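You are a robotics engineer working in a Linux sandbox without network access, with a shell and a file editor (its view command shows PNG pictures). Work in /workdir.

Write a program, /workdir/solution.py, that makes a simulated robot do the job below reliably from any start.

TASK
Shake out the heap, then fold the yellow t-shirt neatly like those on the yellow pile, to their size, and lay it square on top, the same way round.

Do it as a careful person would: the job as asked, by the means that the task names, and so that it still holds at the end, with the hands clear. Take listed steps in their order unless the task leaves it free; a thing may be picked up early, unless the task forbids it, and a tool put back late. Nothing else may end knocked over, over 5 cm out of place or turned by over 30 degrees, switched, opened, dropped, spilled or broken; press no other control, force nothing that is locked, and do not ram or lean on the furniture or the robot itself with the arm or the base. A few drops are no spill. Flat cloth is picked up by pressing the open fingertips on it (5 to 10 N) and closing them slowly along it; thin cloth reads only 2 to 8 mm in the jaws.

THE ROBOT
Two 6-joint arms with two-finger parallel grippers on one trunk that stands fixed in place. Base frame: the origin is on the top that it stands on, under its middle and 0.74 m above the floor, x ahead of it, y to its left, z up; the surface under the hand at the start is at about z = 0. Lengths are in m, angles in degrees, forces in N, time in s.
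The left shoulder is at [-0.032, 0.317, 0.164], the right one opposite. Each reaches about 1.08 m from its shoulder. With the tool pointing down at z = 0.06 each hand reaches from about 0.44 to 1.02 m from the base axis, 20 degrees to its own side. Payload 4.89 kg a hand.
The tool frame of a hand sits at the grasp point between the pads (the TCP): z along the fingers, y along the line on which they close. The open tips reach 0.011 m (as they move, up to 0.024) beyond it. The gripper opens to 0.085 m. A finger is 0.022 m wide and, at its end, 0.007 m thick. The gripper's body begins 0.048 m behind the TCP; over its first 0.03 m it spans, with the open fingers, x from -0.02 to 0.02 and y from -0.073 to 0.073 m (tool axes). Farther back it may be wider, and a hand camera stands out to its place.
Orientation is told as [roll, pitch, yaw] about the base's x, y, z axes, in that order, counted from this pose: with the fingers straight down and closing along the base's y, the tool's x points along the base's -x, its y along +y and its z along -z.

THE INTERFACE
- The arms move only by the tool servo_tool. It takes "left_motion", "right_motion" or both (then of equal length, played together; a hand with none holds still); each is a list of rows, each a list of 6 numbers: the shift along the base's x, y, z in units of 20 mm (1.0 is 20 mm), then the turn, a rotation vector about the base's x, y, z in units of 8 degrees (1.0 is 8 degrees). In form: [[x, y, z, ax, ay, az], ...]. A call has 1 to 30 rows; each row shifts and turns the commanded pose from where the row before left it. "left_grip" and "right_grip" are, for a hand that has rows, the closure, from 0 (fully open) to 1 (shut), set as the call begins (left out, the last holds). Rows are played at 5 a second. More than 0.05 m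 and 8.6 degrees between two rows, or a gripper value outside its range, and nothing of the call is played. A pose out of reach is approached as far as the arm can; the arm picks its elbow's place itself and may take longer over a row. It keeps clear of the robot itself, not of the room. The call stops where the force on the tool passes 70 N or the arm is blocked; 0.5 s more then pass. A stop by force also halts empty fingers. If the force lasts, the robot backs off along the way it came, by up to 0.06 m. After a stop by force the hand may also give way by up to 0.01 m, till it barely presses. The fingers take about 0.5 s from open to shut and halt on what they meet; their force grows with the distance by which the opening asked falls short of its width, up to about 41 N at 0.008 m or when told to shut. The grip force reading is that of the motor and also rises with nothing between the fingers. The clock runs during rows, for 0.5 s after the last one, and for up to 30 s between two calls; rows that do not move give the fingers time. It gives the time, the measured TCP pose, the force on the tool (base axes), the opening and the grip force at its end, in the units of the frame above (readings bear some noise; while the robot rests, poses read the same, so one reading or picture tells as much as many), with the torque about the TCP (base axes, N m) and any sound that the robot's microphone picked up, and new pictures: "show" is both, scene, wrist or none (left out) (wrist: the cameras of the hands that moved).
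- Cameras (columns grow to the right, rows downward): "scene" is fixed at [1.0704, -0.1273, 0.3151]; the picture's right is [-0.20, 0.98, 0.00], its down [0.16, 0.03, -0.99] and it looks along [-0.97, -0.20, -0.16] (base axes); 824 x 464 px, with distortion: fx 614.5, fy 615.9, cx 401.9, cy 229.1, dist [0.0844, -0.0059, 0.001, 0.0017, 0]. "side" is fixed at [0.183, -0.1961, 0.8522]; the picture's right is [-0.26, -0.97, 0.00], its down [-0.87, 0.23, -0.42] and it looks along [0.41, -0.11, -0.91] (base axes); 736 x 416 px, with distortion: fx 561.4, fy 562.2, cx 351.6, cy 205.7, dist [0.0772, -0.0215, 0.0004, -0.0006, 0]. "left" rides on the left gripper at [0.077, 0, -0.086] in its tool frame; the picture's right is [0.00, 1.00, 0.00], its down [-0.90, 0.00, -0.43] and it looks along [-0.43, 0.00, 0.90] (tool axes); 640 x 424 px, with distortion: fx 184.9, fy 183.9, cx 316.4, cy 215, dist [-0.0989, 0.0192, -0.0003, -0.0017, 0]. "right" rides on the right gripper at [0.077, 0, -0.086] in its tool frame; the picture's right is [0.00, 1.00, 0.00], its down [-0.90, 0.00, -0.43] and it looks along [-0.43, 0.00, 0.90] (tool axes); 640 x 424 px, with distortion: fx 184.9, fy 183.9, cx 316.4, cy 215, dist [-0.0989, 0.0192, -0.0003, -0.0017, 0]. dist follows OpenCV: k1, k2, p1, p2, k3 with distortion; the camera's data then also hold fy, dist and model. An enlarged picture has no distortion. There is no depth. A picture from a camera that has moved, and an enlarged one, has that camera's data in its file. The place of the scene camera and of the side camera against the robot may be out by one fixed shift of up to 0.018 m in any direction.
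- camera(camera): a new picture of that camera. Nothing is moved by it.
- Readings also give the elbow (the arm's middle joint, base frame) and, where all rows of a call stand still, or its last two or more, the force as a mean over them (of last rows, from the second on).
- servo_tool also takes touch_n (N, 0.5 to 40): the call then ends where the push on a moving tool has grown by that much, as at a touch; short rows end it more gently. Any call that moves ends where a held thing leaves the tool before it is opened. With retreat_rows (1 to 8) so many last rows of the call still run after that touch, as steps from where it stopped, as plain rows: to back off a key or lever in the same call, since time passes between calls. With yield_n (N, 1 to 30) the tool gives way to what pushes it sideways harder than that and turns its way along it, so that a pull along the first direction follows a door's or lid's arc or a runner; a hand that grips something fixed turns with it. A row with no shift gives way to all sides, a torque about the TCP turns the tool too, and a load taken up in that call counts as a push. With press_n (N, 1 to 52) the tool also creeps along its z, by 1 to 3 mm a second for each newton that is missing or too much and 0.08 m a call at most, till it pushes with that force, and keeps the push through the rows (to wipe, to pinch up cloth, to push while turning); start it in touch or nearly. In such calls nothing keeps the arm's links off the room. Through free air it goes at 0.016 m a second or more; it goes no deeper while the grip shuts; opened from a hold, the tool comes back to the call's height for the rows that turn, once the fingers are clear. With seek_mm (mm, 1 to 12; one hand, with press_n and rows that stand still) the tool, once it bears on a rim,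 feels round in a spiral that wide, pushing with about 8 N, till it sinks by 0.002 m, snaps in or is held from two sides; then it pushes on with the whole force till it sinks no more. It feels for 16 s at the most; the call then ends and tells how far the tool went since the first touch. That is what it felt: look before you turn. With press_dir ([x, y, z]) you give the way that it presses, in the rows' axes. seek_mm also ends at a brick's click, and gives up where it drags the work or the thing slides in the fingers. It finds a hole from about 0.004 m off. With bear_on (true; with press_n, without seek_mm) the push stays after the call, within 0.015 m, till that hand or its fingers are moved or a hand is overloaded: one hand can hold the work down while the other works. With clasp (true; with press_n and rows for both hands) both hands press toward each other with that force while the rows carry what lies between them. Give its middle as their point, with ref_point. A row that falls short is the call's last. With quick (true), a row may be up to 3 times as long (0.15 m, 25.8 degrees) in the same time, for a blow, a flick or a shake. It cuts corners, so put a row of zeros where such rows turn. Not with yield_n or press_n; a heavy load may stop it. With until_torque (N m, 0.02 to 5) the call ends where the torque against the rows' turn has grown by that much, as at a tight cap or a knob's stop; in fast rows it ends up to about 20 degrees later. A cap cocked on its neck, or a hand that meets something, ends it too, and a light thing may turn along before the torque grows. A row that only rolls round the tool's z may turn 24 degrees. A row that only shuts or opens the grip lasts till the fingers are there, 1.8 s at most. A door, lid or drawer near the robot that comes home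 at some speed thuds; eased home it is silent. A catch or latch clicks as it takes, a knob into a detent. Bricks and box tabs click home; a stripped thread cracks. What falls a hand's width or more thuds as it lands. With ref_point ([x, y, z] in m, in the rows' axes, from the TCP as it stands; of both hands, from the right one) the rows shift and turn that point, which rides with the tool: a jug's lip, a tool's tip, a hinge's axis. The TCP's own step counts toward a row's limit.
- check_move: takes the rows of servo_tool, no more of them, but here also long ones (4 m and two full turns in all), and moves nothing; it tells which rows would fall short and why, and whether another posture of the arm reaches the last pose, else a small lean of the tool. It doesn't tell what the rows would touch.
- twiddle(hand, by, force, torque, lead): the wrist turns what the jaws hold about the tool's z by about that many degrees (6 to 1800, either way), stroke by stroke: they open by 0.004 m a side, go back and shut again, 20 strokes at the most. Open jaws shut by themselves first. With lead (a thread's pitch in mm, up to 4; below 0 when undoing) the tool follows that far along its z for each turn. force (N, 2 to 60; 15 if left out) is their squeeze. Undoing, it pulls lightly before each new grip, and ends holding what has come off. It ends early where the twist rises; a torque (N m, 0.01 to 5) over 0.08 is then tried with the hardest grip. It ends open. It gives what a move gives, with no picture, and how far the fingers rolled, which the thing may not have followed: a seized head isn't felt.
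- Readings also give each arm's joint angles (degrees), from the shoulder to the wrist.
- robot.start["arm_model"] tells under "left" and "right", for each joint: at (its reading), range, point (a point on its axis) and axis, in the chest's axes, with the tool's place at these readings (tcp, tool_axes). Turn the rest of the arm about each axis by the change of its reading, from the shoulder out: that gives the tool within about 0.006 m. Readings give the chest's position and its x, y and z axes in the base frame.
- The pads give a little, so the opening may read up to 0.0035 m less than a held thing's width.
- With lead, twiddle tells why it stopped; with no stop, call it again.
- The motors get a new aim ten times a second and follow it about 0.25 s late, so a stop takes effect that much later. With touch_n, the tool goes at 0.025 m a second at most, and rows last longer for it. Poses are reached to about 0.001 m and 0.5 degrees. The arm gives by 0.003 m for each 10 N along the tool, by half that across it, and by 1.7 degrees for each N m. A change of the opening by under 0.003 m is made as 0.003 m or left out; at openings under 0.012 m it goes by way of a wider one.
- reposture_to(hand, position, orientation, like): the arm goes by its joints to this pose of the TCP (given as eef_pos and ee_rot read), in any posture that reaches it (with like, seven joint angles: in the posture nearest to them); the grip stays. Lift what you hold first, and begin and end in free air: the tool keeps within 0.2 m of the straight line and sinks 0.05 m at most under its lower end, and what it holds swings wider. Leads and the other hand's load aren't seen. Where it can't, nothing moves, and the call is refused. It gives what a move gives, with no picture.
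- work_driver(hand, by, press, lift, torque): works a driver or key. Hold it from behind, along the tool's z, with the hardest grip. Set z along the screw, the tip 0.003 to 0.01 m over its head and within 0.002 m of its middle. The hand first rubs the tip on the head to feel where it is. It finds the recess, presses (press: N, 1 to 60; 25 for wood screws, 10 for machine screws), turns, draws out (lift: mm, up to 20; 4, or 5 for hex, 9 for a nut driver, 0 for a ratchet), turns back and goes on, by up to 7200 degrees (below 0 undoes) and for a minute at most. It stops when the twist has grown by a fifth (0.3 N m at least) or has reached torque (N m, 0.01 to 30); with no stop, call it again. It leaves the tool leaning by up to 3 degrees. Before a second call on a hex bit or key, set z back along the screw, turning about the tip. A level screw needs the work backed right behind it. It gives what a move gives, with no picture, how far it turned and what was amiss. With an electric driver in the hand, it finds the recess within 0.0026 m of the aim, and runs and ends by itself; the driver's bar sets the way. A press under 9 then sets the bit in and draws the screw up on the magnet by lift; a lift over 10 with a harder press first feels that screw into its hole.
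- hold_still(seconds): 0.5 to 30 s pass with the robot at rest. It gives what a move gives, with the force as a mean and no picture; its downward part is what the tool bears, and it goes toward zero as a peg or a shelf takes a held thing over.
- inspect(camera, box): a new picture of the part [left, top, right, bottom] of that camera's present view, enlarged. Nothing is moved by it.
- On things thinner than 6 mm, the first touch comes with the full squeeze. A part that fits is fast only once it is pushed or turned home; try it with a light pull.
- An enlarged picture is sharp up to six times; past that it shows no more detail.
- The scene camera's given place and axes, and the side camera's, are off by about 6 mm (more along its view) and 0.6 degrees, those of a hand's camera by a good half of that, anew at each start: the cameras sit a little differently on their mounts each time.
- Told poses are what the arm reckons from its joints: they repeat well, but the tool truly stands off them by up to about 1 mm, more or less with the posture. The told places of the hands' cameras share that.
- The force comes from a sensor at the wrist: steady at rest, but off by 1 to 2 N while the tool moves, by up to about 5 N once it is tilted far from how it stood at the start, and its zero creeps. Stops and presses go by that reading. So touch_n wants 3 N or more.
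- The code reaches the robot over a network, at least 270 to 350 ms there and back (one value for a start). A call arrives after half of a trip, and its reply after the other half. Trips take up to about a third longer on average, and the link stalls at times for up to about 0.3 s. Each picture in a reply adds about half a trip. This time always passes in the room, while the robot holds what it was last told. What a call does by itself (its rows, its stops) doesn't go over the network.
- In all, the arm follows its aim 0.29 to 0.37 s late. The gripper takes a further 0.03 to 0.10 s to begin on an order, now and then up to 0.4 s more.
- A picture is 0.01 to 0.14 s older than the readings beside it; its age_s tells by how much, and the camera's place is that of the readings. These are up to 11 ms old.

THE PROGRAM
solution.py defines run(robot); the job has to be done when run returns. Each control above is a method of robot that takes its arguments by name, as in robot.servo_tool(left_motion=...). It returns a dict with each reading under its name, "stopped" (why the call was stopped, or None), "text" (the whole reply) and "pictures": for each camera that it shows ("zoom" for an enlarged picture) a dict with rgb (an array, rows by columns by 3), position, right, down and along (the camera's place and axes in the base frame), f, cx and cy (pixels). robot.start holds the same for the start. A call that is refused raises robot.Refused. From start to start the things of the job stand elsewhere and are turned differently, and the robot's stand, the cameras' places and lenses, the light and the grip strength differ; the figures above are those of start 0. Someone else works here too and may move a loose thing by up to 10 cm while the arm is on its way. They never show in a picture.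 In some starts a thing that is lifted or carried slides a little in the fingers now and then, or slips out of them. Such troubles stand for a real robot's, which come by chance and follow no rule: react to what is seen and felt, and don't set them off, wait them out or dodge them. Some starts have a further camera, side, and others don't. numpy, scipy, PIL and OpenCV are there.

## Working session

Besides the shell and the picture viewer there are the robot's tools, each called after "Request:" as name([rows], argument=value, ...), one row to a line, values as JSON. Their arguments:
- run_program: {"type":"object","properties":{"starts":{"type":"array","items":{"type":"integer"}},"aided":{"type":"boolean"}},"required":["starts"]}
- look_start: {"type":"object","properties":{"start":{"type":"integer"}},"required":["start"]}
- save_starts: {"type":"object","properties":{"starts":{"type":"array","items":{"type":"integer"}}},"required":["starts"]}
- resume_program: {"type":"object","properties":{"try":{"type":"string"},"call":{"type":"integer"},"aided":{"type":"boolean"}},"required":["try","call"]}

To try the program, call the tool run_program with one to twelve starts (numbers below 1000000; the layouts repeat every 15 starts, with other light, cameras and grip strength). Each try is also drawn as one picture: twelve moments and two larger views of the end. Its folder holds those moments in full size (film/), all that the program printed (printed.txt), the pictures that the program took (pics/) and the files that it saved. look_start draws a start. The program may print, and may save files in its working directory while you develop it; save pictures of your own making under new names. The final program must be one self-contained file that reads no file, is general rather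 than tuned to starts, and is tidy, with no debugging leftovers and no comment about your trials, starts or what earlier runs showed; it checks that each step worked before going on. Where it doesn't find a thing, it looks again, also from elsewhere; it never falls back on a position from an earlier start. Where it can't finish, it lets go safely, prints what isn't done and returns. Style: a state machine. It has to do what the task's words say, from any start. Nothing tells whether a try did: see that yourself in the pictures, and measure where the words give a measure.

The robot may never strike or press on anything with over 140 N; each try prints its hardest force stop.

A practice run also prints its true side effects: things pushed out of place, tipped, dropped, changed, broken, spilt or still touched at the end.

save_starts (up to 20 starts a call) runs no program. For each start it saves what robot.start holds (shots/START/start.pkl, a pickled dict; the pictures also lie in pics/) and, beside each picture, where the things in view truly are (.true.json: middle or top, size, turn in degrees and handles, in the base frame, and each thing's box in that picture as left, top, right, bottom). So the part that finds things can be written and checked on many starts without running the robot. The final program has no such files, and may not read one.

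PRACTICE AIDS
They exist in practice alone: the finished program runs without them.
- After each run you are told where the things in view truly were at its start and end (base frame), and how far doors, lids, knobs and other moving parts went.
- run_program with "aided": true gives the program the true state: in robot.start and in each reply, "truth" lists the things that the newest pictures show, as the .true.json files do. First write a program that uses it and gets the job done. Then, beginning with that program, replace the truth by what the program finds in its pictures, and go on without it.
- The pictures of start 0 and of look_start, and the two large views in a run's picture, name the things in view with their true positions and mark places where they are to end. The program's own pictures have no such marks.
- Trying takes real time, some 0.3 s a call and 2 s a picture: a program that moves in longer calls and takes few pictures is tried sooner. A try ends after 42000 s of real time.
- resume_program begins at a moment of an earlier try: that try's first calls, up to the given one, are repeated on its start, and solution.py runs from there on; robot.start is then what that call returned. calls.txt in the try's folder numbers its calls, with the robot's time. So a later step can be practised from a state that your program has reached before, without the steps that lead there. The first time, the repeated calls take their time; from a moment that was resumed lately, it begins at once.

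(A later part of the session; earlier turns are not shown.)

```bash
cd /workdir; cat prog/b_room.py
```

```text
# ---------------------------------------------------------------- room for the arms
# A path is a list of waypoints. A waypoint maps a hand to its (position, axes) and may also
# give "step", the longest row on the way there, "leg", its part of the path, and "care",
# how much it matters there that both tools lean as planned.

BASES = {hand: np.array([0.06, 0.42 * SIDE[hand]]) for hand in HANDS}
BALLS = [3, 3, 8, 4, 1, 8, 4, 3, 5, 2, 3, 2]  # per link, from the base to the fingers
RADII = np.repeat([.06, .06, .05, .056, .03, .04, .042, .042, .043, .024, .028, .016], BALLS)
BULK = RADII + np.repeat([0, .032, .036, .036, .06, .02, 0, 0, 0, .004, .006, 0], BALLS)  # housings
SHOULDER, UPPER_ARM, ELBOW, WRIST, FINGERS = 3, 6, 14, 27, 44  # where their balls begin
MAST = np.array([[[0, 0, 0.02], [0, 0, 0.07]]
                 + [[-0.3 * t, 0, 0.1 + t] for t in np.arange(20) * 0.04]])
MAST_RADII = np.array([0.055] * 2 + [0.024] * 20)
LEANS = np.array([(a, b) for a in range(-45, 46, 15) for b in range(-45, 46, 15)
                  if math.hypot(a, b) < 50])  # about the tool's x and y
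LEANINGS = turning(np.c_[LEANS, np.zeros(len(LEANS))])

# Where the left hand may wait; the right one waits opposite.
PARKS = [(0.42, 0.3), (0.42, 0.48), (0.42, 0.1), (0.35, 0.68), (0.2, 0.8), (0.5, -0.1)]
HOVER = 0.04  # how high above a path's ends the hands come and go
LENS = np.array([0.077, 0, -0.086])  # a hand's camera in its tool frame

Plan = namedtuple('Plan', 'cost path hands')
Lookout = namedtuple('Lookout', 'cost clear hand waypoint')


class Edge(namedtuple('Edge', 'normal distance wall')):
    """An edge of the table."""

    def beyond(self, xy):
        return xy @ self.normal - self.distance


def posture(hand, p, axes):
    """For TCP poses: the reserve of reach and joint range, and balls that cover the arm."""
    mirror = np.array([1.0, -SIDE[hand], 1.0])
    p, x, z = p * mirror, axes[:, :, 0] * mirror, axes[:, :, 2] * mirror
    y = np.cross(z, x)
    shoulder = at(BASES['right'], 0.164) + 0 * p
    wrist3 = p - 0.242 * z
    d = wrist3 - shoulder
    radius = norm(d[:, :2], axis=1)
    pan = np.arctan2(d[:, 1], d[:, 0]) - np.arcsin(0.134 / np.maximum(radius, 0.135))
    out = np.stack([np.cos(pan), np.sin(pan), 0 * pan], 1)
    n = np.cross(UP, out)
    a = np.cross(z, n)
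    a /= np.maximum(norm(a, axis=1, keepdims=True), 1e-6)
    wrist2 = wrist3 - 0.1 * a
    wrist1 = wrist2 - 0.134 * n
    d = wrist1 - shoulder
    span = norm(d, axis=1)
    bend = np.arccos(np.clip((span ** 2 - 0.425 ** 2 - 0.392 ** 2) / (2 * 0.425 * 0.392), -1, 1))
    lift = np.arctan2((d * out).sum(1), d[:, 2]) - np.arccos(
        np.clip((span ** 2 + 0.425 ** 2 - 0.392 ** 2) / (2 * span * 0.425), -1, 1))
    elbow = shoulder + 0.425 * (np.sin(lift)[:, None] * out + np.cos(lift)[:, None] * UP)
    pitch = lift + bend + np.arctan2(a[:, 2], (a * out).sum(1))
    yaw = np.arcsin(np.clip((z * n).sum(1), -1, 1))
    roll = np.arctan2((y * a).sum(1), -(x * a).sum(1))
    spare = np.array([[160], [160], [55], [65], [165]]) - np.degrees(
        [abs(pan), bend, -pitch, abs(yaw), abs(roll)])
    links = [(shoulder - 0.12 * UP, shoulder + 0.02 * UP),
             (shoulder + 0.06 * n, shoulder + 0.158 * n),
             (shoulder + 0.138 * n, elbow + 0.138 * n),
             (elbow - 0.012 * n, elbow + 0.147 * n),
             (elbow + 0.172 * n, elbow + 0.172 * n),
             (elbow + 0.007 * n, wrist1 + 0.007 * n),
             (wrist1 - 0.013 * n, wrist2),
             (wrist2 - 0.01 * a, wrist3 + 0.01 * a),
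             (wrist3 - 0.02 * z, p - 0.085 * z),
             (p + 0.045 * x - 0.105 * z, p + 0.08 * x - 0.095 * z),
             (p - 0.06 * z - 0.035 * y, p - 0.06 * z + 0.035 * y),
             (p - 0.012 * y, p + 0.012 * y)]
    balls = [u[:, None] + (v - u)[:, None] * np.linspace(0, 1, count)[:, None]
             for (u, v), count in zip(links, BALLS)]
    reserve = np.min([0.805 - span, radius - 0.145, 0.003 * spare.min(0)], 0)
    return reserve, np.concatenate(balls, 1) * mirror


def gap(a, radii_a, b, radii_b):
    """The least gap between two sets of balls, pose by pose."""
    square = (a * a).sum(2)[:, :, None] + (b * b).sum(2)[:, None] - 2 * a @ b.transpose(0, 2, 1)
    return (np.sqrt(np.maximum(square, 0)) - radii_a[:, None] - radii_b).min((1, 2))


def between_arms(left, right):
    return gap(left, BULK, right, BULK) - 0.012


def sight(eye, targets, balls):
    """The least gap between the lines of sight to the targets and the first balls of an arm."""
    rays = (targets - eye)[:, None]
    t = np.clip(((balls - eye) * rays).sum(2) / (rays * rays).sum(2), 0, 1)
    return (norm(eye + t[..., None] * rays - balls, axis=2) - RADII[:len(balls)]).min()


def sample(path, step, turn):
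    """Poses along a path for each hand of its first waypoint; later ones may leave a hand out."""
    now = {hand: path[0][hand] for hand in HANDS if hand in path[0]}
    points = {hand: [p[None]] for hand, (p, _) in now.items()}
    turns = {hand: [axes[None]] for hand, (_, axes) in now.items()}
    for waypoint in path[1:]:
        goal = {hand: waypoint.get(hand, now[hand]) for hand in now}
        moves = {hand: (goal[hand][0] - p,
                        Rotation.from_matrix(goal[hand][1] @ axes.T).as_rotvec(degrees=True))
                 for hand, (p, axes) in now.items()}
        longest = min(step, waypoint.get('step', step))
        count = max(1, *(math.ceil(max(norm(shift) / longest, norm(twist) / turn) - 1e-6)
                         for shift, twist in moves.values()))
        t = np.arange(1, count + 1)[:, None] / count
        for hand, (shift, twist) in moves.items():
            points[hand].append(now[hand][0] + t * shift)
            turns[hand].append(turning(t * twist) @ now[hand][1])
        now = goal
    return {hand: (np.concatenate(points[hand]), np.concatenate(turns[hand])) for hand in now}


def poses_of(waypoint):
    return {hand: waypoint[hand] for hand in HANDS if hand in waypoint}


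def raised(waypoint, height):
    return {hand: (p + UP * height, axes) for hand, (p, axes) in poses_of(waypoint).items()}


def hovering(path):
    return [raised(path[0], HOVER), *path, raised(path[-1], HOVER)]


def leg(plan, name):
    return [waypoint for waypoint in plan.path if waypoint.get('leg') == name]


class Room:
    """What stands round the arms, and paths that keep clear of it."""

    def __init__(self):
        self.edges = []
        self.pile = None
        self.caution = 0.0  # more room to keep, once an arm has fallen short

    def on_table(self, xy):
        """How far points lie within the table's edges."""
        return -np.max([edge.beyond(xy) for edge in self.edges], 0)

    def off_walls(self, xy):
        return np.min([-edge.beyond(xy) + (not edge.wall) for edge in self.edges]
                      + [np.ones(xy.shape[:-1])], 0)

    def clearance(self, hand, p, axes):
        """The room that one arm has to spare at each pose, and its balls."""
        reserve, balls = posture(hand, p, axes)
        moving, radii = balls[:, UPPER_ARM:], RADII[UPPER_ARM:]
        spare = [reserve,
                 gap(balls[:, :ELBOW], RADII[:ELBOW], balls[:, WRIST:], RADII[WRIST:]) - 0.05,
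                 gap(moving, radii, MAST, MAST_RADII) - 0.022,
                 (balls[:, UPPER_ARM:FINGERS, 2] - RADII[UPPER_ARM:FINGERS]).min(1) + 0.01,
                 (self.off_walls(balls[..., :2]) - BULK)[:, SHOULDER:].min(1) - 0.012]
        if self.pile:
            above = np.maximum(moving[..., 2] - self.pile.top, 0)
            spare.append((np.hypot(self.pile.beside(moving[..., :2]), above) - radii).min(1))
        return np.min(spare, 0) - self.caution, balls

    def margin(self, path):
        """The least room along a path of both hands; below zero it can't be played."""
        bare = [poses_of(waypoint) for waypoint in path]
        spare, balls = zip(*(self.clearance(hand, *poses)
                             for hand, poses in sample(bare, 0.04, 10).items()))
        return min(np.min(spare), between_arms(*balls).min())

    def rooms(self, options):
        """The room at every pair of a pose of the left hand and one of the right."""
        left, left_balls = self.clearance('left', *options['left'])
        right, right_balls = self.clearance('right', *options['right'])
        i, j = np.nonzero(np.outer(left > 0, right > 0))
        room = np.full((len(left), len(right)), -0.2)
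        room[i, j] = np.min([between_arms(left_balls[i], right_balls[j]), left[i], right[j]], 0)
        return room

    def ease(self, path):
        """Leans the tools about their tips where the arms need the room; gives cost and path.

        The first waypoint is a pinch: there they may only lean about the line of closing.
        """
        if self.margin(hovering(path)) > 0.008:
            return 0.0, path
        dense = [path[0]]
        for waypoint in path[1:]:
            poses = sample([dense[-1], poses_of(waypoint)], 0.07, 30)
            dense += [{**waypoint, **{hand: (p[i], axes[i]) for hand, (p, axes) in poses.items()}}
                      for i in range(1, len(poses['left'][0]))]
        size = norm(LEANS, axis=1)
        change = norm(LEANS[:, None] - LEANS, axis=2)
        change = 1e-4 * change + 1e-5 * change ** 2
        pinching = np.where(LEANS[:, 0] == 0, 4e-4 * size ** 2, 99.0)
        total, trail = pinching[:, None] + pinching, []
        for n, waypoint in enumerate(dense):
            leant = {hand: (p + TIP * (axes[:, 2] - (axes @ LEANINGS)[:, :, 2]), axes @ LEANINGS)
                     for hand, (p, axes) in poses_of(waypoint).items()}
            room = self.rooms(leant)
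            if n in (0, len(dense) - 1):
                room = np.minimum(room, self.rooms(raised(leant, HOVER)))
            hop = change if trail else np.where(change > 0, 999.0, 0.0)
            first = total[:, None, :] + hop[:, :, None]
            second = first.min(0)[:, :, None] + hop
            trail.append((first.argmin(0), second.argmin(1), leant))
            ahead = np.cross(UP, unit(waypoint['left'][0] - waypoint['right'][0]))
            uneven = abs(np.subtract.outer(*(leant[hand][1][:, :, 2] @ ahead for hand in HANDS)))
            care = waypoint.get('care', 0)
            total = (second.min(1) + (5e-5 + 2e-4 * care) * (size[:, None] + size) + 0.2 * care * uneven
                     + 3 * np.maximum(0.01 - room, 0) + 0.5 * (room < 0.003) + 50 * (room < 0))
            if total.min() > 50:
                return math.inf, path
        i, j = np.unravel_index(total.argmin(), total.shape)
        for n, (first, second, leant) in reversed(list(enumerate(trail))):
            dense[n] = {**dense[n], **{hand: (leant[hand][0][k], leant[hand][1][k])
                                       for hand, k in zip(HANDS, (i, j))}}
            j = second[i, j]
            i = first[i, j]
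        return 0.1 * total.min(), dense

    def choose(self, plans, tries=3):
        """The cheapest of the plans that has room, its tools leant as needed, or None."""
        def promise(plan):
            return (plan.cost + max(0.01 - self.margin(plan.path), 0)
                    + max(0.004 - self.margin(plan.path[:1]), 0))

        best = None
        for n, plan in enumerate(sorted(plans, key=promise)):
            if best and (n >= tries or best.cost <= plan.cost + 0.001):
                break
            cost, path = self.ease(plan.path)
            cost += plan.cost
            if cost < (best.cost if best else math.inf) and self.margin(path) > 0:
                best = Plan(cost, path, plan.hands)
        return best

    def parks(self, hand):
        """Poses where an idle hand has room to wait, and its arm's balls at each."""
        p = np.array([(x, y * SIDE[hand], 0.28) for x, y in PARKS])
        spare, balls = self.clearance(hand, p, np.tile(DOWN, (len(p), 1, 1)))
        return [((p[i], DOWN), balls[i]) for i in np.nonzero(spare >= min(0.01, spare.max()))[0]]

    def crowding(self):
        """The hands whose base stands so near the pile that the arm could touch a shirt on it."""
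        return [hand for hand in HANDS if self.pile.beside(BASES[hand]) < 0.115]

    def park_off_pile(self, hand):
        """The pose to wait in that turns an arm's shoulder farthest from the pile."""
        return max(self.parks(hand), key=lambda park: self.pile.beside(park[1][UPPER_ARM, :2]))[0]

    def parked(self, path):
        """The path, with a place out of the way for a hand that it leaves idle."""
        for hand in set(HANDS) - set(path[0]):
            busy = posture(OTHER[hand], *sample(path, 0.06, 20)[OTHER[hand]])[1]
            park, _ = max(self.parks(hand),
                          key=lambda park: min(between_arms(busy, park[1][None]).min(), 0.06))
            path = [{**path[0], hand: park}] + path[1:]
        return path

    def lookouts(self, now, xy, height, size, hands=HANDS, yaws=(0, 45, -45)):
        """Waypoints from which a hand's camera sees a ring round a point past both arms, best first."""
        ring = np.array([at(xy + size * way(angle), 0.02) for angle in range(0, 360, 45)])
        options = []
        for hand, yaw, shift in itertools.product(
                hands, yaws, [(0, 0)] + [0.12 * way(angle) for angle in range(0, 360, 60)]):
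            eye = at(xy - 0.15 * height * way(yaw) + shift, height)
            axes = Rotation.align_vectors([at(xy, 0) - eye], [at(0.15 * way(yaw), -1)])[0].as_matrix()
            axes = axes @ spin(yaw) @ DOWN
            p = eye - axes @ LENS
            spare, own = self.clearance(hand, p[None], axes[None])
            for park, other in self.parks(OTHER[hand]) if spare[0] > 0.005 else ():
                clear = min(sight(eye, ring, own[0, :WRIST]), sight(eye, ring, other), 0.02)
                cost = (norm(shift) + 0.002 * abs(yaw) - 10 * clear + 0.02 * norm(p - now[hand][0])
                        + 0.02 * norm(park[0] - now[OTHER[hand]][0]))
                room = min(spare[0], between_arms(own, other[None])[0])
                if room > 0.005:
                    options.append(Lookout(cost + 3 * max(0.03 - room, 0), clear > 0, hand,
                                           {hand: (p, axes), OTHER[hand]: park}))
        return sorted(options, key=lambda option: option.cost)

    def route(self, start, goal):
        """A path through free air between two waypoints, or None."""
        def high(waypoint):
            return max(({hand: (at(p, max(p[2], z)), axes) for hand, (p, axes) in waypoint.items()}
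                        for z in (0.14, 0.1, 0)), key=lambda lifted: min(self.margin([lifted]), 0.004))

        goal = {**start, **goal}
        a, b = high(start), high(goal)
        home = {hand: (np.array([0.42, 0.28 * SIDE[hand], 0.25]), DOWN) for hand in HANDS}
        half = {hand: ((a[hand][0] + b[hand][0]) / 2, spin(-30 * SIDE[hand]) @ DOWN) for hand in HANDS}
        vias = [[]] + [[{hand: b[hand]}] for hand in HANDS]
        for stop in (half, home):
            vias += [[stop]] + [[{**b, hand: stop[hand]}] for hand in HANDS]
            vias += [[{hand: stop[hand]}, {OTHER[hand]: b[OTHER[hand]]}] for hand in HANDS]
        vias += [[{hand: home[hand]}, home] + last for hand in HANDS
                 for last in ([], [{'left': b['left']}], [{'right': b['right']}])]
        ends = min(self.margin([a]), self.margin([b])) - 0.002
        margins = []
        for via in vias:
            margins.append(self.margin([a] + via + [b]))
            if margins[-1] > min(ends, 0.035):
                break
        via, least = vias[np.argmax(margins)], min(ends, 0.004)
        if max(margins) < least - 0.002:
            via = self.detour(a, b, least) or (via if max(margins) > least - 0.01 else None)
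        return None if via is None else without_stops(start, [a] + via + [b, goal])

    def detour(self, a, b, least):
        """Stops that keep a least room between two waypoints, tried at random from both; or None."""
        rng, line = np.random.default_rng(0), sample([a, b], 0.02, 4)
        trails = [[a]], [[b]]
        for n in range(1200):
            own, far = trails[n % 2], trails[1 - n % 2]
            trail, stop = own[int(len(own) * rng.random() ** 2)], {}
            for hand, (points, turns) in line.items():
                i = rng.integers(len(points))
                p, axes = trail[-1][hand] if rng.random() < 0.5 else (points[i], turns[i])
                p = p + rng.normal(0, 0.05, 3)
                stop[hand] = (at(p, max(p[2], 0.14)), turning(rng.normal(0, 8, 3)) @ axes)
            if self.margin([stop]) > least and self.margin([trail[-1], stop]) > least:
                own.append(trail + [stop])
                other = min(far, key=lambda other: sum(
                    norm(other[-1][hand][0] - stop[hand][0]) for hand in HANDS) + 0.1 * len(other))
                if self.margin([stop, other[-1]]) > least:
                    return (own[-1] + other[::-1])[::-1 if n % 2 else 1][1:-1]
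        return None


def without_stops(start, path):
    now, moving = dict(start), []
    for waypoint in path:
        if any(norm(p - now[hand][0]) + norm(axes - now[hand][1]) > 1e-3
               for hand, (p, axes) in waypoint.items()):
            moving.append(waypoint)
        now.update(waypoint)
    return moving
```

```bash
cd /workdir; cat prog/f_job.py
```

```text
# ---------------------------------------------------------------- the job

class State(Enum):
    SURVEY = auto()      # find the table, the pile, the shirt and a site to fold on
    SHAKE = auto()       # shake the shirt out by one end and lay it down as a line
    SPREAD = auto()      # hold it up by both ends of that line and lay it open
    FLATTEN = auto()     # hold it up by hem or shoulders until it lies flat and face down
    FOLD_SIDES = auto()
    FOLD_HALF = auto()
    STACK = auto()
    CHECK = auto()
    DONE = auto()


VISITS = {State.SURVEY: 5, State.SHAKE: 12, State.SPREAD: 13, State.FLATTEN: 28, State.FOLD_SIDES: 28,
          State.FOLD_HALF: 8, State.STACK: 9, State.CHECK: 5}  # the most to each state
PATIENCE = 1000  # s, after which the shirt is not shaken out anew


class Lost(Trouble):
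    """A thing is not where it was last seen."""


class Job:
    """Each step looks first, acts only on what it finds, and gives the next state."""

    def __init__(self, robot):
        self.robot = robot
        self.room = Room()
        self.arms = Arms(robot, self.room)
        self.visits = Counter()
        self.setbacks = 0    # steps that have failed one after the other
        self.site = None     # the frame in which the shirt is to lie flat
        self.pile_at = None  # where the pile was when that was chosen
        self.spot = None     # where the shirt should be
        self.frame = None    # its own frame, while it is being folded
        self.cloth = None    # the newest sight of it
        self.holds = []      # how it has been hung since it was shaken out
        self.folds = []      # the sides of the folds begun since it lay flat, 0 for the hem
        self.splayed = False  # whether the hem was pinched aslant for its fold
        self.missed = 0      # lifts of the folded shirt that left layers behind

    def run(self):
        steps = {State.SURVEY: self.survey, State.SHAKE: self.shake, State.SPREAD: self.spread,
                 State.FLATTEN: self.flatten, State.FOLD_SIDES: self.fold_sides,
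                 State.FOLD_HALF: self.fold_half, State.STACK: self.stack, State.CHECK: self.check}
        state = State.SURVEY
        while state is not State.DONE:
            self.visits[state] += 1
            late = state is State.SHAKE and self.arms.last['clock'] > PATIENCE
            if late or self.visits[state] > VISITS[state]:
                print(f'Not done: the shirt is not folded neatly on the pile (stuck at {state.name}).')
                self.stand_clear()
                return
            log('==', state.name, self.arms.last['clock'])
            try:
                state, self.setbacks = steps[state](), 0
            except (Trouble, self.robot.Refused, ValueError) as trouble:
                print(f'{state.name}: {trouble}')
                log('!! TROUBLE', repr(trouble))
                self.let_go()
                self.setbacks += 1
                state = self.retry(state, trouble)
        print('The shirt is folded and lies on the pile.')

    def retry(self, state, trouble):
        """The state to go on with after a step has failed."""
        if isinstance(trouble, Lost):
            return State.SURVEY
        if self.setbacks > 2 and state not in (State.SURVEY, State.CHECK):
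            return State.SHAKE
        return State.FOLD_SIDES if state is State.FOLD_HALF else state

    def let_go(self):
        with suppress(Trouble, self.robot.Refused):
            self.arms.put_back()

    def stand_clear(self):
        with suppress(Trouble, self.robot.Refused):
            self.arms.travel({hand: self.room.parks(hand)[0][0] for hand in HANDS})

    # ------------------------------------------------------------ looking

    def see_shirt(self, z=0.004, size=0.27):
        """Looks down on the shirt, a second time if part of it was out of sight."""
        for _ in range(2):
            picture = self.arms.look(self.spot, 0.54, size)
            self.cloth = View(picture, self.spot, z).cloth_near(self.spot, without=self.room.pile)
            if not self.cloth:
                raise Lost('the shirt is not in sight')
            self.spot = self.cloth.middle
            if self.cloth.whole:
                break
        return self.cloth

    def look_at_pile(self, xy):
        return self.arms.look(xy, 0.45, 0.13)

    def see_stack(self, xy):
        """The pile with the shirt on it, seen from above a point."""
        pile = self.room.pile
        return View(self.look_at_pile(xy), pile.middle, pile.top + 0.018, 0.3).cloth_near(pile.middle)

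    def find_pile_again(self):
        pile = self.room.pile
        view = View(self.look_at_pile(pile.middle), pile.middle, pile.height, 0.3)
        found = read_pile(view.cloth_near(pile.middle))
        log('pile again', found and (found.middle.round(4), round(heading(found.frame.v), 1), round(found.width, 3), round(found.length, 3)))
        if found:
            self.room.pile = found

    # ------------------------------------------------------------ steps

    def survey(self):
        pictures, apart = [], 0.26 + 0.07 * (0, 1, -1)[(self.visits[State.SURVEY] - 1) % 3]
        if not self.room.edges:  # the elbows come forwards, out of the way of walls yet unknown
            self.arms.travel({hand: (np.array([0.48, *p[1:]]), axes)
                              for hand, (p, axes) in self.arms.aim.items()})
        for x, tilt in ((0.48, 0), (0.34, 32)):
            self.arms.travel({hand: (np.array([x, apart * SIDE[hand], 0.42]), lean(AHEAD, tilt) @ DOWN)
                              for hand in HANDS}, dict.fromkeys(HANDS, OPEN), show='wrist')
            pictures += [self.arms.last['pictures'][hand] for hand in HANDS]
        known = self.room.pile
        edges = self.room.edges if known else table_outline(pictures)
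        cloths = find_cloths(pictures, edges)
        if known:
            cloths.sort(key=lambda cloth: norm(cloth.middle - known.middle))
        else:
            self.room.edges = open_edges(pictures, edges, self.arms.aim, cloths)
        log('edges', [(round(heading(e.normal)), round(float(e.distance), 3), bool(e.wall)) for e in self.room.edges])
        if len(cloths) < 2:
            if not self.site:
                raise Lost('the pile and the heap are not both in sight')
            self.spot = known.middle
            return State.SHAKE
        near = cloths[0].middle
        found = locate_print(self.arms.look_round(near, 0.47, 0.08), near)
        if not found:
            raise Lost('the pile is not in sight')
        height, offsets = found
        self.arms.offsets = {hand: self.arms.offsets[hand] + offsets[hand] for hand in HANDS}
        pile = read_pile(View(self.look_at_pile(near), near, height, 0.3).cloth_near(near))
        if not pile:
            raise Lost('the pile is not in sight')
        log('pile', pile.middle, heading(pile.frame.v), pile.width, pile.length, pile.height)
        self.room.pile = pile
        self.site, self.pile_at = choose_site(self.room), pile.middle
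        log('chosen', self.site.o, heading(self.site.v))
        self.spot = max(cloths[1:], key=lambda cloth: len(cloth.points)).middle
        return State.SHAKE

    def places_to_pick(self):
        """Pinches that would lift the shirt, the best first: point, line of closing and height."""
        pile = self.room.pile
        on_pile = pile.beside(self.spot) == 0
        if on_pile:
            picture = self.look_at_pile(pile.middle)
            cloth = View(picture, pile.middle, 0.004, 0.3).cloth_near(pile.middle, without=pile)
            if is_bare(View(picture, pile.middle, pile.height, 0.3).cloth_near(pile.middle), pile):
                raise Lost('the shirt is not on the pile')
        else:
            if self.visits[State.SHAKE] > 1:
                self.find_pile_again()
            cloth = self.see_shirt(size=0.1)
        if cloth:
            base = min(BASES.values(), key=lambda base: norm(base - cloth.middle))
            for point, closing in map(cloth.tip, cloth.ends(0.3 * unit(cloth.middle - base))):
                if self.room.pile.beside(point) > 0.05 and self.room.on_table(point) > 0.025:
                    yield point, closing, 0.003
        if on_pile:
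            v = pile.length * (0.25, 0.5, 0.75)[self.visits[State.SHAKE] % 3]
            for closing in (pile.frame.v, pile.frame.u):
                yield pile.frame(0, v), closing, pile.top + 0.03

    def shake(self):
        places = list(self.places_to_pick())
        if norm(self.room.pile.middle - self.pile_at) > 0.03:
            self.site, self.pile_at = choose_site(self.room), self.room.pile.middle
        first = self.setbacks // 2
        plans = (plan_shake(self.room, *place, self.site) for place in places[first:] + places[:first])
        self.arms.pinch(cheapest(plans, math.inf), 0.047)
        self.arms.follow('lift')
        self.arms.shake(0.12 * self.site.u, 3)
        self.arms.follow('lay')
        self.arms.release()
        self.spot, self.holds = self.site(0, 0.22), []
        return State.SPREAD

    def hang(self, plan, width, give, site):
        """Holds the cloth taut between both hands, shakes it and lays it out on a site."""
        self.arms.pinch(plan, width)
        self.arms.follow('lift')
        self.arms.stretch(give)
        self.arms.shake(0.1 * site.v, 2)
        self.arms.follow('lay')
        self.arms.release()
        self.spot = site(0, LENGTH / 2)

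    def spread(self):
        cloth, site = self.see_shirt(), self.site
        first = max(cloth.outline, key=lambda point: point @ site.u)
        second = max(cloth.outline, key=lambda point: norm(point - first))
        points, closing = zip(cloth.tip(first), cloth.tip(second))
        log('line', first, second, norm(first - second))
        plan = norm(first - second) > 0.3 and plan_spread(self.room, np.array(points), closing, site)
        if not plan:
            return State.SHAKE
        self.hang(plan, 0.047, 0.12, site)
        return State.FLATTEN

    def flatten(self):
        cloth = self.see_shirt()
        hem, neck = cloth.find(HEM), cloth.find(NECK)
        frame = Frame(neck.frame.o, hem.frame.o - neck.frame.o)
        face_up = cloth.print_shown > 0.7
        flat = lies_flat(cloth, frame, hem, neck)
        if (flat and cloth.print_shown < 0.1 and norm(frame.o - self.site.o) < 0.06
                and abs(swing(frame.v, self.site.v)) < 12 and all(rehearse_folds(self.room, frame))):
            self.frame, self.folds = frame, []
            return State.FOLD_SIDES
        ends = [(BY_HEM, hem), (BY_SHOULDERS, neck)]
        if face_up or (not flat and self.holds[-1:] == [BY_HEM]):
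            ends.reverse()
        ends = [(hold, fit.frame) for hold, fit in ends if fit.misfit < hold.misfit]
        if ends and len(self.holds) < 5:
            for site in self.sites_towards(ends[0][1], face_up):
                for hold, frame in ends:
                    plan = plan_flatten(self.room, hold, frame, face_up, site)
                    if plan:
                        log('hold', 'hem' if hold is BY_HEM else 'shoulders', face_up, site.o, heading(site.v), plan.cost)
                        self.holds.append(hold)
                        self.hang(plan, 0.04, 0.06, site)
                        return State.FLATTEN
        return State.SHAKE

    def sites_towards(self, frame, face_up):
        """The site, then places on the way to it, for when the hands can't turn the shirt at once."""
        yield self.site
        turn = swing(self.site.v, -frame.v if face_up else frame.v)
        for angle in (turn / 2, turn / 2 - math.copysign(180, turn)):
            for _, site in sites_at(self.room, heading(self.site.v) + angle):
                yield site

    def fold_sides(self):
        cloth = self.see_shirt() if self.folds else self.cloth
        frame = cloth.collar_near(self.frame)
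        if len(self.folds) > 5:
            return State.SHAKE
        if not frame or cloth.length(frame) < LENGTH - 0.035:
            return State.FLATTEN
        self.frame = frame
        log('   sides', cloth.length(frame), [tuple(np.round(list(cloth.sides(frame, v).values()), 3).tolist()) for v in (0.05, 0.1, 0.15, 0.22, 0.3, 0.39)])
        for side in (1, -1):
            marks = side_marks(cloth, frame, side, self.room.pile.width, self.folds)
            if marks:
                log('   marks', side, np.array(marks))
                self.folds.append(side)
                self.arms.pinch(plan_side(self.room, frame, side, marks), 0.035)
                self.arms.follow('fold')
                self.arms.release()
                return State.FOLD_SIDES
        return State.FOLD_HALF

    def fold_half(self):
        self.folds.append(0)
        length = self.cloth.length(self.frame)
        self.frame = self.cloth.midline(self.frame, 0.06, length - 0.03)
        sides = self.cloth.sides(self.frame, length - 0.03)
        plan = plan_half(self.room, self.frame, length, sides)
        self.arms.pinch(plan, 0.04, 8)
        self.splayed, self.missed = is_splayed(plan, self.frame.v), 0
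        self.arms.follow('fold')
        self.arms.release()
        self.spot = self.frame(0, self.room.pile.length / 2)
        return State.STACK

    def stack(self):
        cloth = self.see_shirt(0.012, 0.13)
        frame = cloth.collar_near(self.frame)
        if not frame or not is_packet(cloth, frame, self.room.pile):
            return State.SHAKE
        length = cloth.length(frame)
        self.frame = frame = cloth.midline(frame, 0.05, length - 0.03)
        sides = cloth.sides(frame, 0.07)
        self.find_pile_again()
        opening = stack_opening(length, 0.027 * self.splayed + 0.006 * self.missed)
        plan = plan_stack(self.room, frame, length, sides, opening, 10 + 5 * self.missed)
        self.arms.pinch(plan, opening, 9)
        self.arms.follow('raise', show='wrist')
        if (min(map(self.arms.width, HANDS)) < ALL_LAYERS
                or left_behind(self.arms.last['pictures'].values(), frame)):
            self.missed += 1
            raise Trouble('not all layers came up')
        self.arms.follow('carry')
        self.spot = self.room.pile.middle
        self.arms.follow('lay')
        self.arms.release(leg(plan, 'leave'))
        self.arms.go(leg(plan, 'smooth'), dict.fromkeys(HANDS, 0))
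        return State.CHECK

    def check(self):
        pile = self.room.pile
        if not tops_pile(self.see_stack(pile.middle), pile):
            return State.SHAKE
        for corner in pile.corners()[::2]:
            with suppress(Trouble):
                cloth = self.see_stack(corner)
                if cloth and sticks_out(cloth, pile):
                    return State.SHAKE
        for hand in self.room.crowding():
            self.arms.travel({hand: self.room.park_off_pile(hand)})
        return State.DONE


def run(robot):
    Job(robot).run()
```

```bash
cd /workdir; cat prog/e_plans.py
```

```text
# ---------------------------------------------------------------- plans
# A plan is made from stops: where the fingertips are to be, and how the tools are turned there.

Stop = namedtuple('Stop', 'leg points z turn step care', defaults=(np.eye(3), 0.049, 0))
# Where to pinch a part of the shirt, how much then hangs, and how well the part has to show.
Hold = namedtuple('Hold', 'u v drop misfit')

BY_HEM = Hold(0.141, -0.016, 0.41, 0.007)
BY_SHOULDERS = Hold(0.127, 0.054, 0.375, 0.0055)
STACK_WAYS = [(0, 0, 45), (0, 0.015, 45), (0.01, 0.008, 45), (0.02, 0.02, 45), (0.022, 0.04, 45),
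              (0, 0, 20)]  # inset, swerve and slant
SPLAYS = [(0, 0), (90, 45), (-45, 90), (45, 0), (0, -45), (-60, 60)]
SILHOUETTE = np.array([(side * u, v) for side in (1, -1) for u, v in [
    (0.053, 0), (0.095, 0.025), (0.138, 0.045), (0.2, 0.08), (0.25, 0.115), (0.2, 0.2), (0.16, 0.32),
    (0.16, LENGTH)]])


def cheapest(plans, enough):
    """The first plan that is cheap enough, else the cheapest, else None."""
    found = []
    for plan in filter(None, plans):
        found.append(plan)
        if plan.cost < enough:
            break
    return min(found, key=lambda plan: plan.cost, default=None)


def plans_for(room, closing, stops, cost=0.0):
    """Every way for the hands to pinch the first stop's points and take them along the others."""
    for hands in itertools.permutations(HANDS, len(closing)):
        if any(unit(stop.points[0] - stop.points[-1])[1] * SIDE[hands[0]] < -0.6 for stop in stops):
            continue
        for signs in itertools.product((1, -1), repeat=len(hands)):
            grips = [jaws(sign * d) for sign, d in zip(signs, closing)]
            path = [{'leg': stop.leg, 'step': stop.step, 'care': stop.care,
                     **{hand: pose(xy, z, stop.turn @ axes) for hand, xy, z, axes
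                        in zip(hands, stop.points, np.broadcast_to(stop.z, 2), grips)}}
                    for stop in stops]
            across = len(hands) == 1 and stops[0].points[0][1] * SIDE[hands[0]] < 0
            yield Plan(cost + 0.003 * across + 0.001 * sum(norm(axes - DOWN) for axes in grips),
                       room.parked(path), hands)


def plan_shake(room, point, closing, z, site):
    """One hand lifts the cloth by a point, and lays it down as a line across the site."""
    turn = spin((swing(closing, site.u) + 90) % 180 - 90)
    high = max(0.2, 0.53 - room.pile.beside(point))

    def plan(side):
        start, end = site(-0.26 * side, 0.22), site(0.2 * side, 0.22)
        return room.choose(plans_for(room, [closing], [
            Stop('pinch', [point], z), Stop('lift', [point], high), Stop('lift', [start], 0.53, turn),
            Stop('shake', [site(-0.32 * side, 0.22)], 0.53, turn),
            Stop('lay', [start], 0.45, turn), Stop('lay', [end], 0.01, turn)], 0.01 * (side < 0)))

    return cheapest(map(plan, (1, -1)), 0.015)


def plan_hang(room, points, closing, drop, end, d, across, slack=0.02):
    """Both hands lift the cloth, turn it until the first point lies towards across, and draw it
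    along d onto the table."""
    span, middle = points[0] - points[1], np.mean(points, 0)
    angle = swing(span, across)

    def stop(name, xy, z, part=1.0):
        turn = spin(angle * part)
        half = turn[:2, :2] @ unit(span) * (norm(span) - slack) / 2
        return Stop(name, [xy + half, xy - half], z, turn)

    top, start = end - d * drop / 2, end - d * (drop + 0.03)
    return room.choose(plans_for(room, closing, [
        Stop('pinch', points, 0.003), stop('lift', middle, 0.1, 0),
        stop('lift', (middle + top) / 2, drop * 0.7, 0.5), stop('lift', top, drop + 0.04),
        stop('lay', start, drop + 0.03)._replace(step=0.03), stop('lay', start, drop),
        stop('lay', end - 0.03 * d, 0.025), stop('lay', end, 0.008)]))


def plan_spread(room, points, closing, site):
    """Hangs the cloth from two points, and lays it open towards the site's collar."""
    return plan_hang(room, points, closing, 0.32, site(0, 0.11), -site.v, site.u, 0.01)


def plan_flatten(room, hold, frame, face_up, site):
    """Hangs the shirt from its hem or its shoulders, and lays it face down on the site."""
    side = -1 if face_up else 1
    points = [frame(side * hold.u, hold.v), frame(-side * hold.u, hold.v)]
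    end, d = (site(0, LENGTH - 0.022), site.v) if hold is BY_HEM else (site(0, hold.v), -site.v)
    return plan_hang(room, points, [frame.u] * 2, hold.drop, end, d, site.u)


def folds_for(room, points, goals, z, tilt, land, cost, splays=(0, 0)):
    """Plans that take points over to their goals in an arc, the tools leaning into it.

    The jaws close along the way to the goals, or turned from it by their splays.
    """
    points, goals = np.array(points), np.array(goals)
    d, radius = unit(goals[0] - points[0]), norm(goals - points, axis=1) / 2
    arc = [(0, z, 0), (0.1, z + 0.012 + 0.35 * radius, 0), (0.5, land + 0.008 + 0.8 * radius, 0.3),
           (0.875, land + 0.01 + 0.3 * radius, 0.8), (1, land, 1)]
    return plans_for(room, [way(heading(d) + splay) for splay in splays[:len(points)]], [
        Stop('fold' if t else 'pinch', points + t * (goals - points), height, lean(d, tilt * part), 0.03)
        for t, height, part in arc], cost)


def plan_side(room, frame, side, marks):
    """Folds one side in; a mark gives v, the u that is pinched and the u that the fold passes.

    Where both hands have too little room, one hand takes the first mark alone.
    """
    def plan(marks, cost):
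        return room.choose(folds_for(
            room, [frame(side * u, v) for v, u, _ in marks],
            [frame(side * (2 * crease - u), v) for v, u, crease in marks], 0.003, 35, 0.012, cost))

    return cheapest(itertools.starmap(plan, [(marks, 0), (marks[:1], 0.06)]), 0.06)


def plan_half(room, frame, length, sides):
    """Lays the hem of the folded strip over its shoulders, pinching as near the hem as there is room.

    Close to an arm's base the jaws close aslant or across, which lets the tools lean away from it.
    A corner held that way comes down doubled back, and so is not taken quite as far.
    """
    def plans(splays):
        goal = 2 * room.pile.length + 0.088 + 0.014 * (np.array(splays) / 90) ** 2
        u = np.array([side * (sides[side] - (0.013 if splay else 0.022))
                      for side, splay in zip((1, -1), splays)])
        for inset in (0, 0.005, 0.01, 0.02):
            v, cost = length - 0.013 - inset, 200 * inset ** 2 + sum(map(abs, splays)) / 4500
            yield from folds_for(room, frame(u, v), frame(u - (sides[1] - sides[-1]) / 2, goal - v),
                                 0.006, 25, 0.02, cost, splays)

    return cheapest((room.choose(plans(splays)) for splays in SPLAYS), 0.06)


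def is_splayed(plan, d):
    """Whether a hand pinches aslant of a direction."""
    return any(abs(plan.path[0][hand][1][:2, 1] @ d) < 0.9 for hand in plan.hands)


def stack_opening(length, more=0.0):
    """How wide the jaws open to take both the shoulders and the hem of a shirt folded to a length."""
    return min(np.clip(2 * length - LENGTH + 0.008, 0.05, 0.07) + more, 0.08)


def plan_stack(room, frame, length, sides, opening, scoop, shortfalls=(0, 0.012, 0.025, 0.04)):
    """Lifts the folded shirt by its shoulders, draws it, turned over, onto the pile and smooths it.

    The tools lean outwards by scoop for the pinch, so that one finger gets under all the layers.
    Where an arm's base is close to the pile, that side is pinched farther in and the hands swerve,
    or else they stop short of the pile's far end.
    """
    pile, off = room.pile, 0.005 * len(room.crowding())
    d, angle = -pile.frame.v, swing(frame.v, -pile.frame.v)
    drop, top = length - opening - 0.037, pile.top + 0.008
    shoulders = (pile.length - length) / 2 + opening + 0.016
    away = -np.sign(pile.frame.of(min(BASES.values(), key=pile.beside))[0])

    def plan(short, inset, swerve, slant):
        u = np.array([side * (min(sides[side], pile.width / 2 + 0.005) - 0.02 - inset * (side == away))
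                      for side in (1, -1)])

        def taken(name, ahead, z, tilt=0.0, step=0.03):
            return Stop(name, frame(u, 0.026 + opening / 2 + ahead), z, lean(frame.v, tilt), step)

        def laid(name, back, z, tilt, step=0.03, care=0, aside=0.0):
            return Stop(name, pile.frame(away * max(aside, off) - u, shoulders + back), top + z,
                        lean(d, min(tilt, slant)) @ spin(angle), step, care)

        first, sweep = max(swerve - 0.02, 0) / 2, opening + (slant - 30) / 1500
        return room.choose(plans_for(room, [frame.v] * 2, [
            taken('pinch', 0, 0.002, -scoop), taken('raise', 0.01, 0.045, step=0.02),
            taken('raise', 0.11, 0.09), taken('carry', drop, drop + 0.055),
            taken('carry', drop, top + drop + 0.08, step=0.049),
            laid('carry', drop + 0.035 - short, drop + 0.06, 15, 0.03, 0, first),
            laid('lay', drop + 0.035 - short, drop, 15, 0.015, 2, first),
            laid('lay', drop - 0.02 - short, drop - 0.045, 15, 0.025, 1, swerve),
            laid('lay', 0.05 - short / 2, 0.05, 30, 0.025, 1, swerve / 2),
            laid('lay', 0, 0.025, 45, 0.012, 3),
            laid('leave', -sweep, 0.022, 45, 0.015), laid('leave', -sweep, 0.07, 45),
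            laid('smooth', 0.015, 0.07, 30), laid('smooth', 0.015, 0.016, 30, 0.015),
            laid('smooth', 0.036 - opening, 0.016, 30, 0.006),
            laid('smooth', 0.036 - opening, 0.07, 30)],
            2 * short + inset / 2 + swerve / 4 + (45 - slant) / 1500), 1)

    return cheapest((cheapest((plan(short, *how) for how in STACK_WAYS), 0.015)
                     for short in shortfalls), math.inf)


def sites_at(room, angle):
    """Places where the flat shirt, hem towards an angle, lies clear of all else, with their cost."""
    middles = np.mgrid[0.1:0.8:0.01, -0.6:0.6:0.01].reshape(2, -1).T
    origins = middles - way(angle) * LENGTH / 2
    xy = origins[:, None] + Frame((0, 0), way(angle))(*SILHOUETTE.T)
    posts = np.min([norm(xy - post, axis=-1) for post in [(0, 0), *BASES.values()]], 0)
    spare = np.min([3 * (room.on_table(xy) - np.where(SILHOUETTE[:, 1] < LENGTH, 0.025, 0.065)),
                    (room.pile.beside(xy) - 0.025) / 2, posts - 0.1], (0, 2))
    costs = (0.1 * norm(middles - (0.5, 0), axis=1) + 0.3 * np.maximum(0.03 - spare, 0)
             + 0.5 * np.maximum(0.25 - posts[:, SILHOUETTE[:, 1] == LENGTH].min(1), 0))
    costs[spare < 0] = np.inf
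    for _ in range(3):
        best = costs.argmin()
        if np.isfinite(costs[best]):
            yield costs[best], Frame(origins[best], way(angle))
        costs[norm(middles - middles[best], axis=1) < 0.07] = np.inf


def rehearse_folds(room, frame):
    """Plans for folding a shirt that lies flat in a frame, one after the other."""
    half = room.pile.width / 2
    yield plan_half(room, frame, LENGTH + 0.015, {1: half, -1: half})
    for side in (1, -1):
        yield plan_side(room, frame, side, [(0.125, 0.22, half), (LENGTH - 0.02, 0.14, half)])


def rehearse(room, site):
    """Plans for each step of the job on a site, one after the other."""
    half = room.pile.width / 2
    yield from rehearse_folds(room, site)
    yield plan_spread(room, site(np.array([0.23, -0.23]), 0.22), [-site.u, site.u], site)
    yield plan_flatten(room, BY_HEM, Frame(site(0, LENGTH - 0.05), site.v), False, site)
    yield plan_stack(room, site, room.pile.length + 0.025, {1: half, -1: half}, 0.064, 10, (0, 0.012))


def choose_site(room):
    """Where to fold: the collar is to point the other way from the pile's, as stacking flips it."""
    wanted = heading(-room.pile.frame.v)
    sites = sorted(((cost + 0.0002 * abs(turn), site) for turn in range(-90, 91, 10)
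                    for cost, site in sites_at(room, wanted + turn)), key=lambda found: found[0])
    least, best = math.inf, None
    for n, (cost, site) in enumerate(sites):
        if least < 0.04 + 0.02 * min(n, 6) + 0.002 * n:
            break
        log('site', round(cost, 4), site.o.round(3), round(heading(site.v)))
        for plan in rehearse(room, site):
            log('  rehearse', plan and round(plan.cost, 4))
            cost += plan.cost if plan else math.inf
            if cost >= least:
                break
        else:
            least, best = cost, site
    if not best:
        raise Trouble('no room to fold the shirt')
    return best
```

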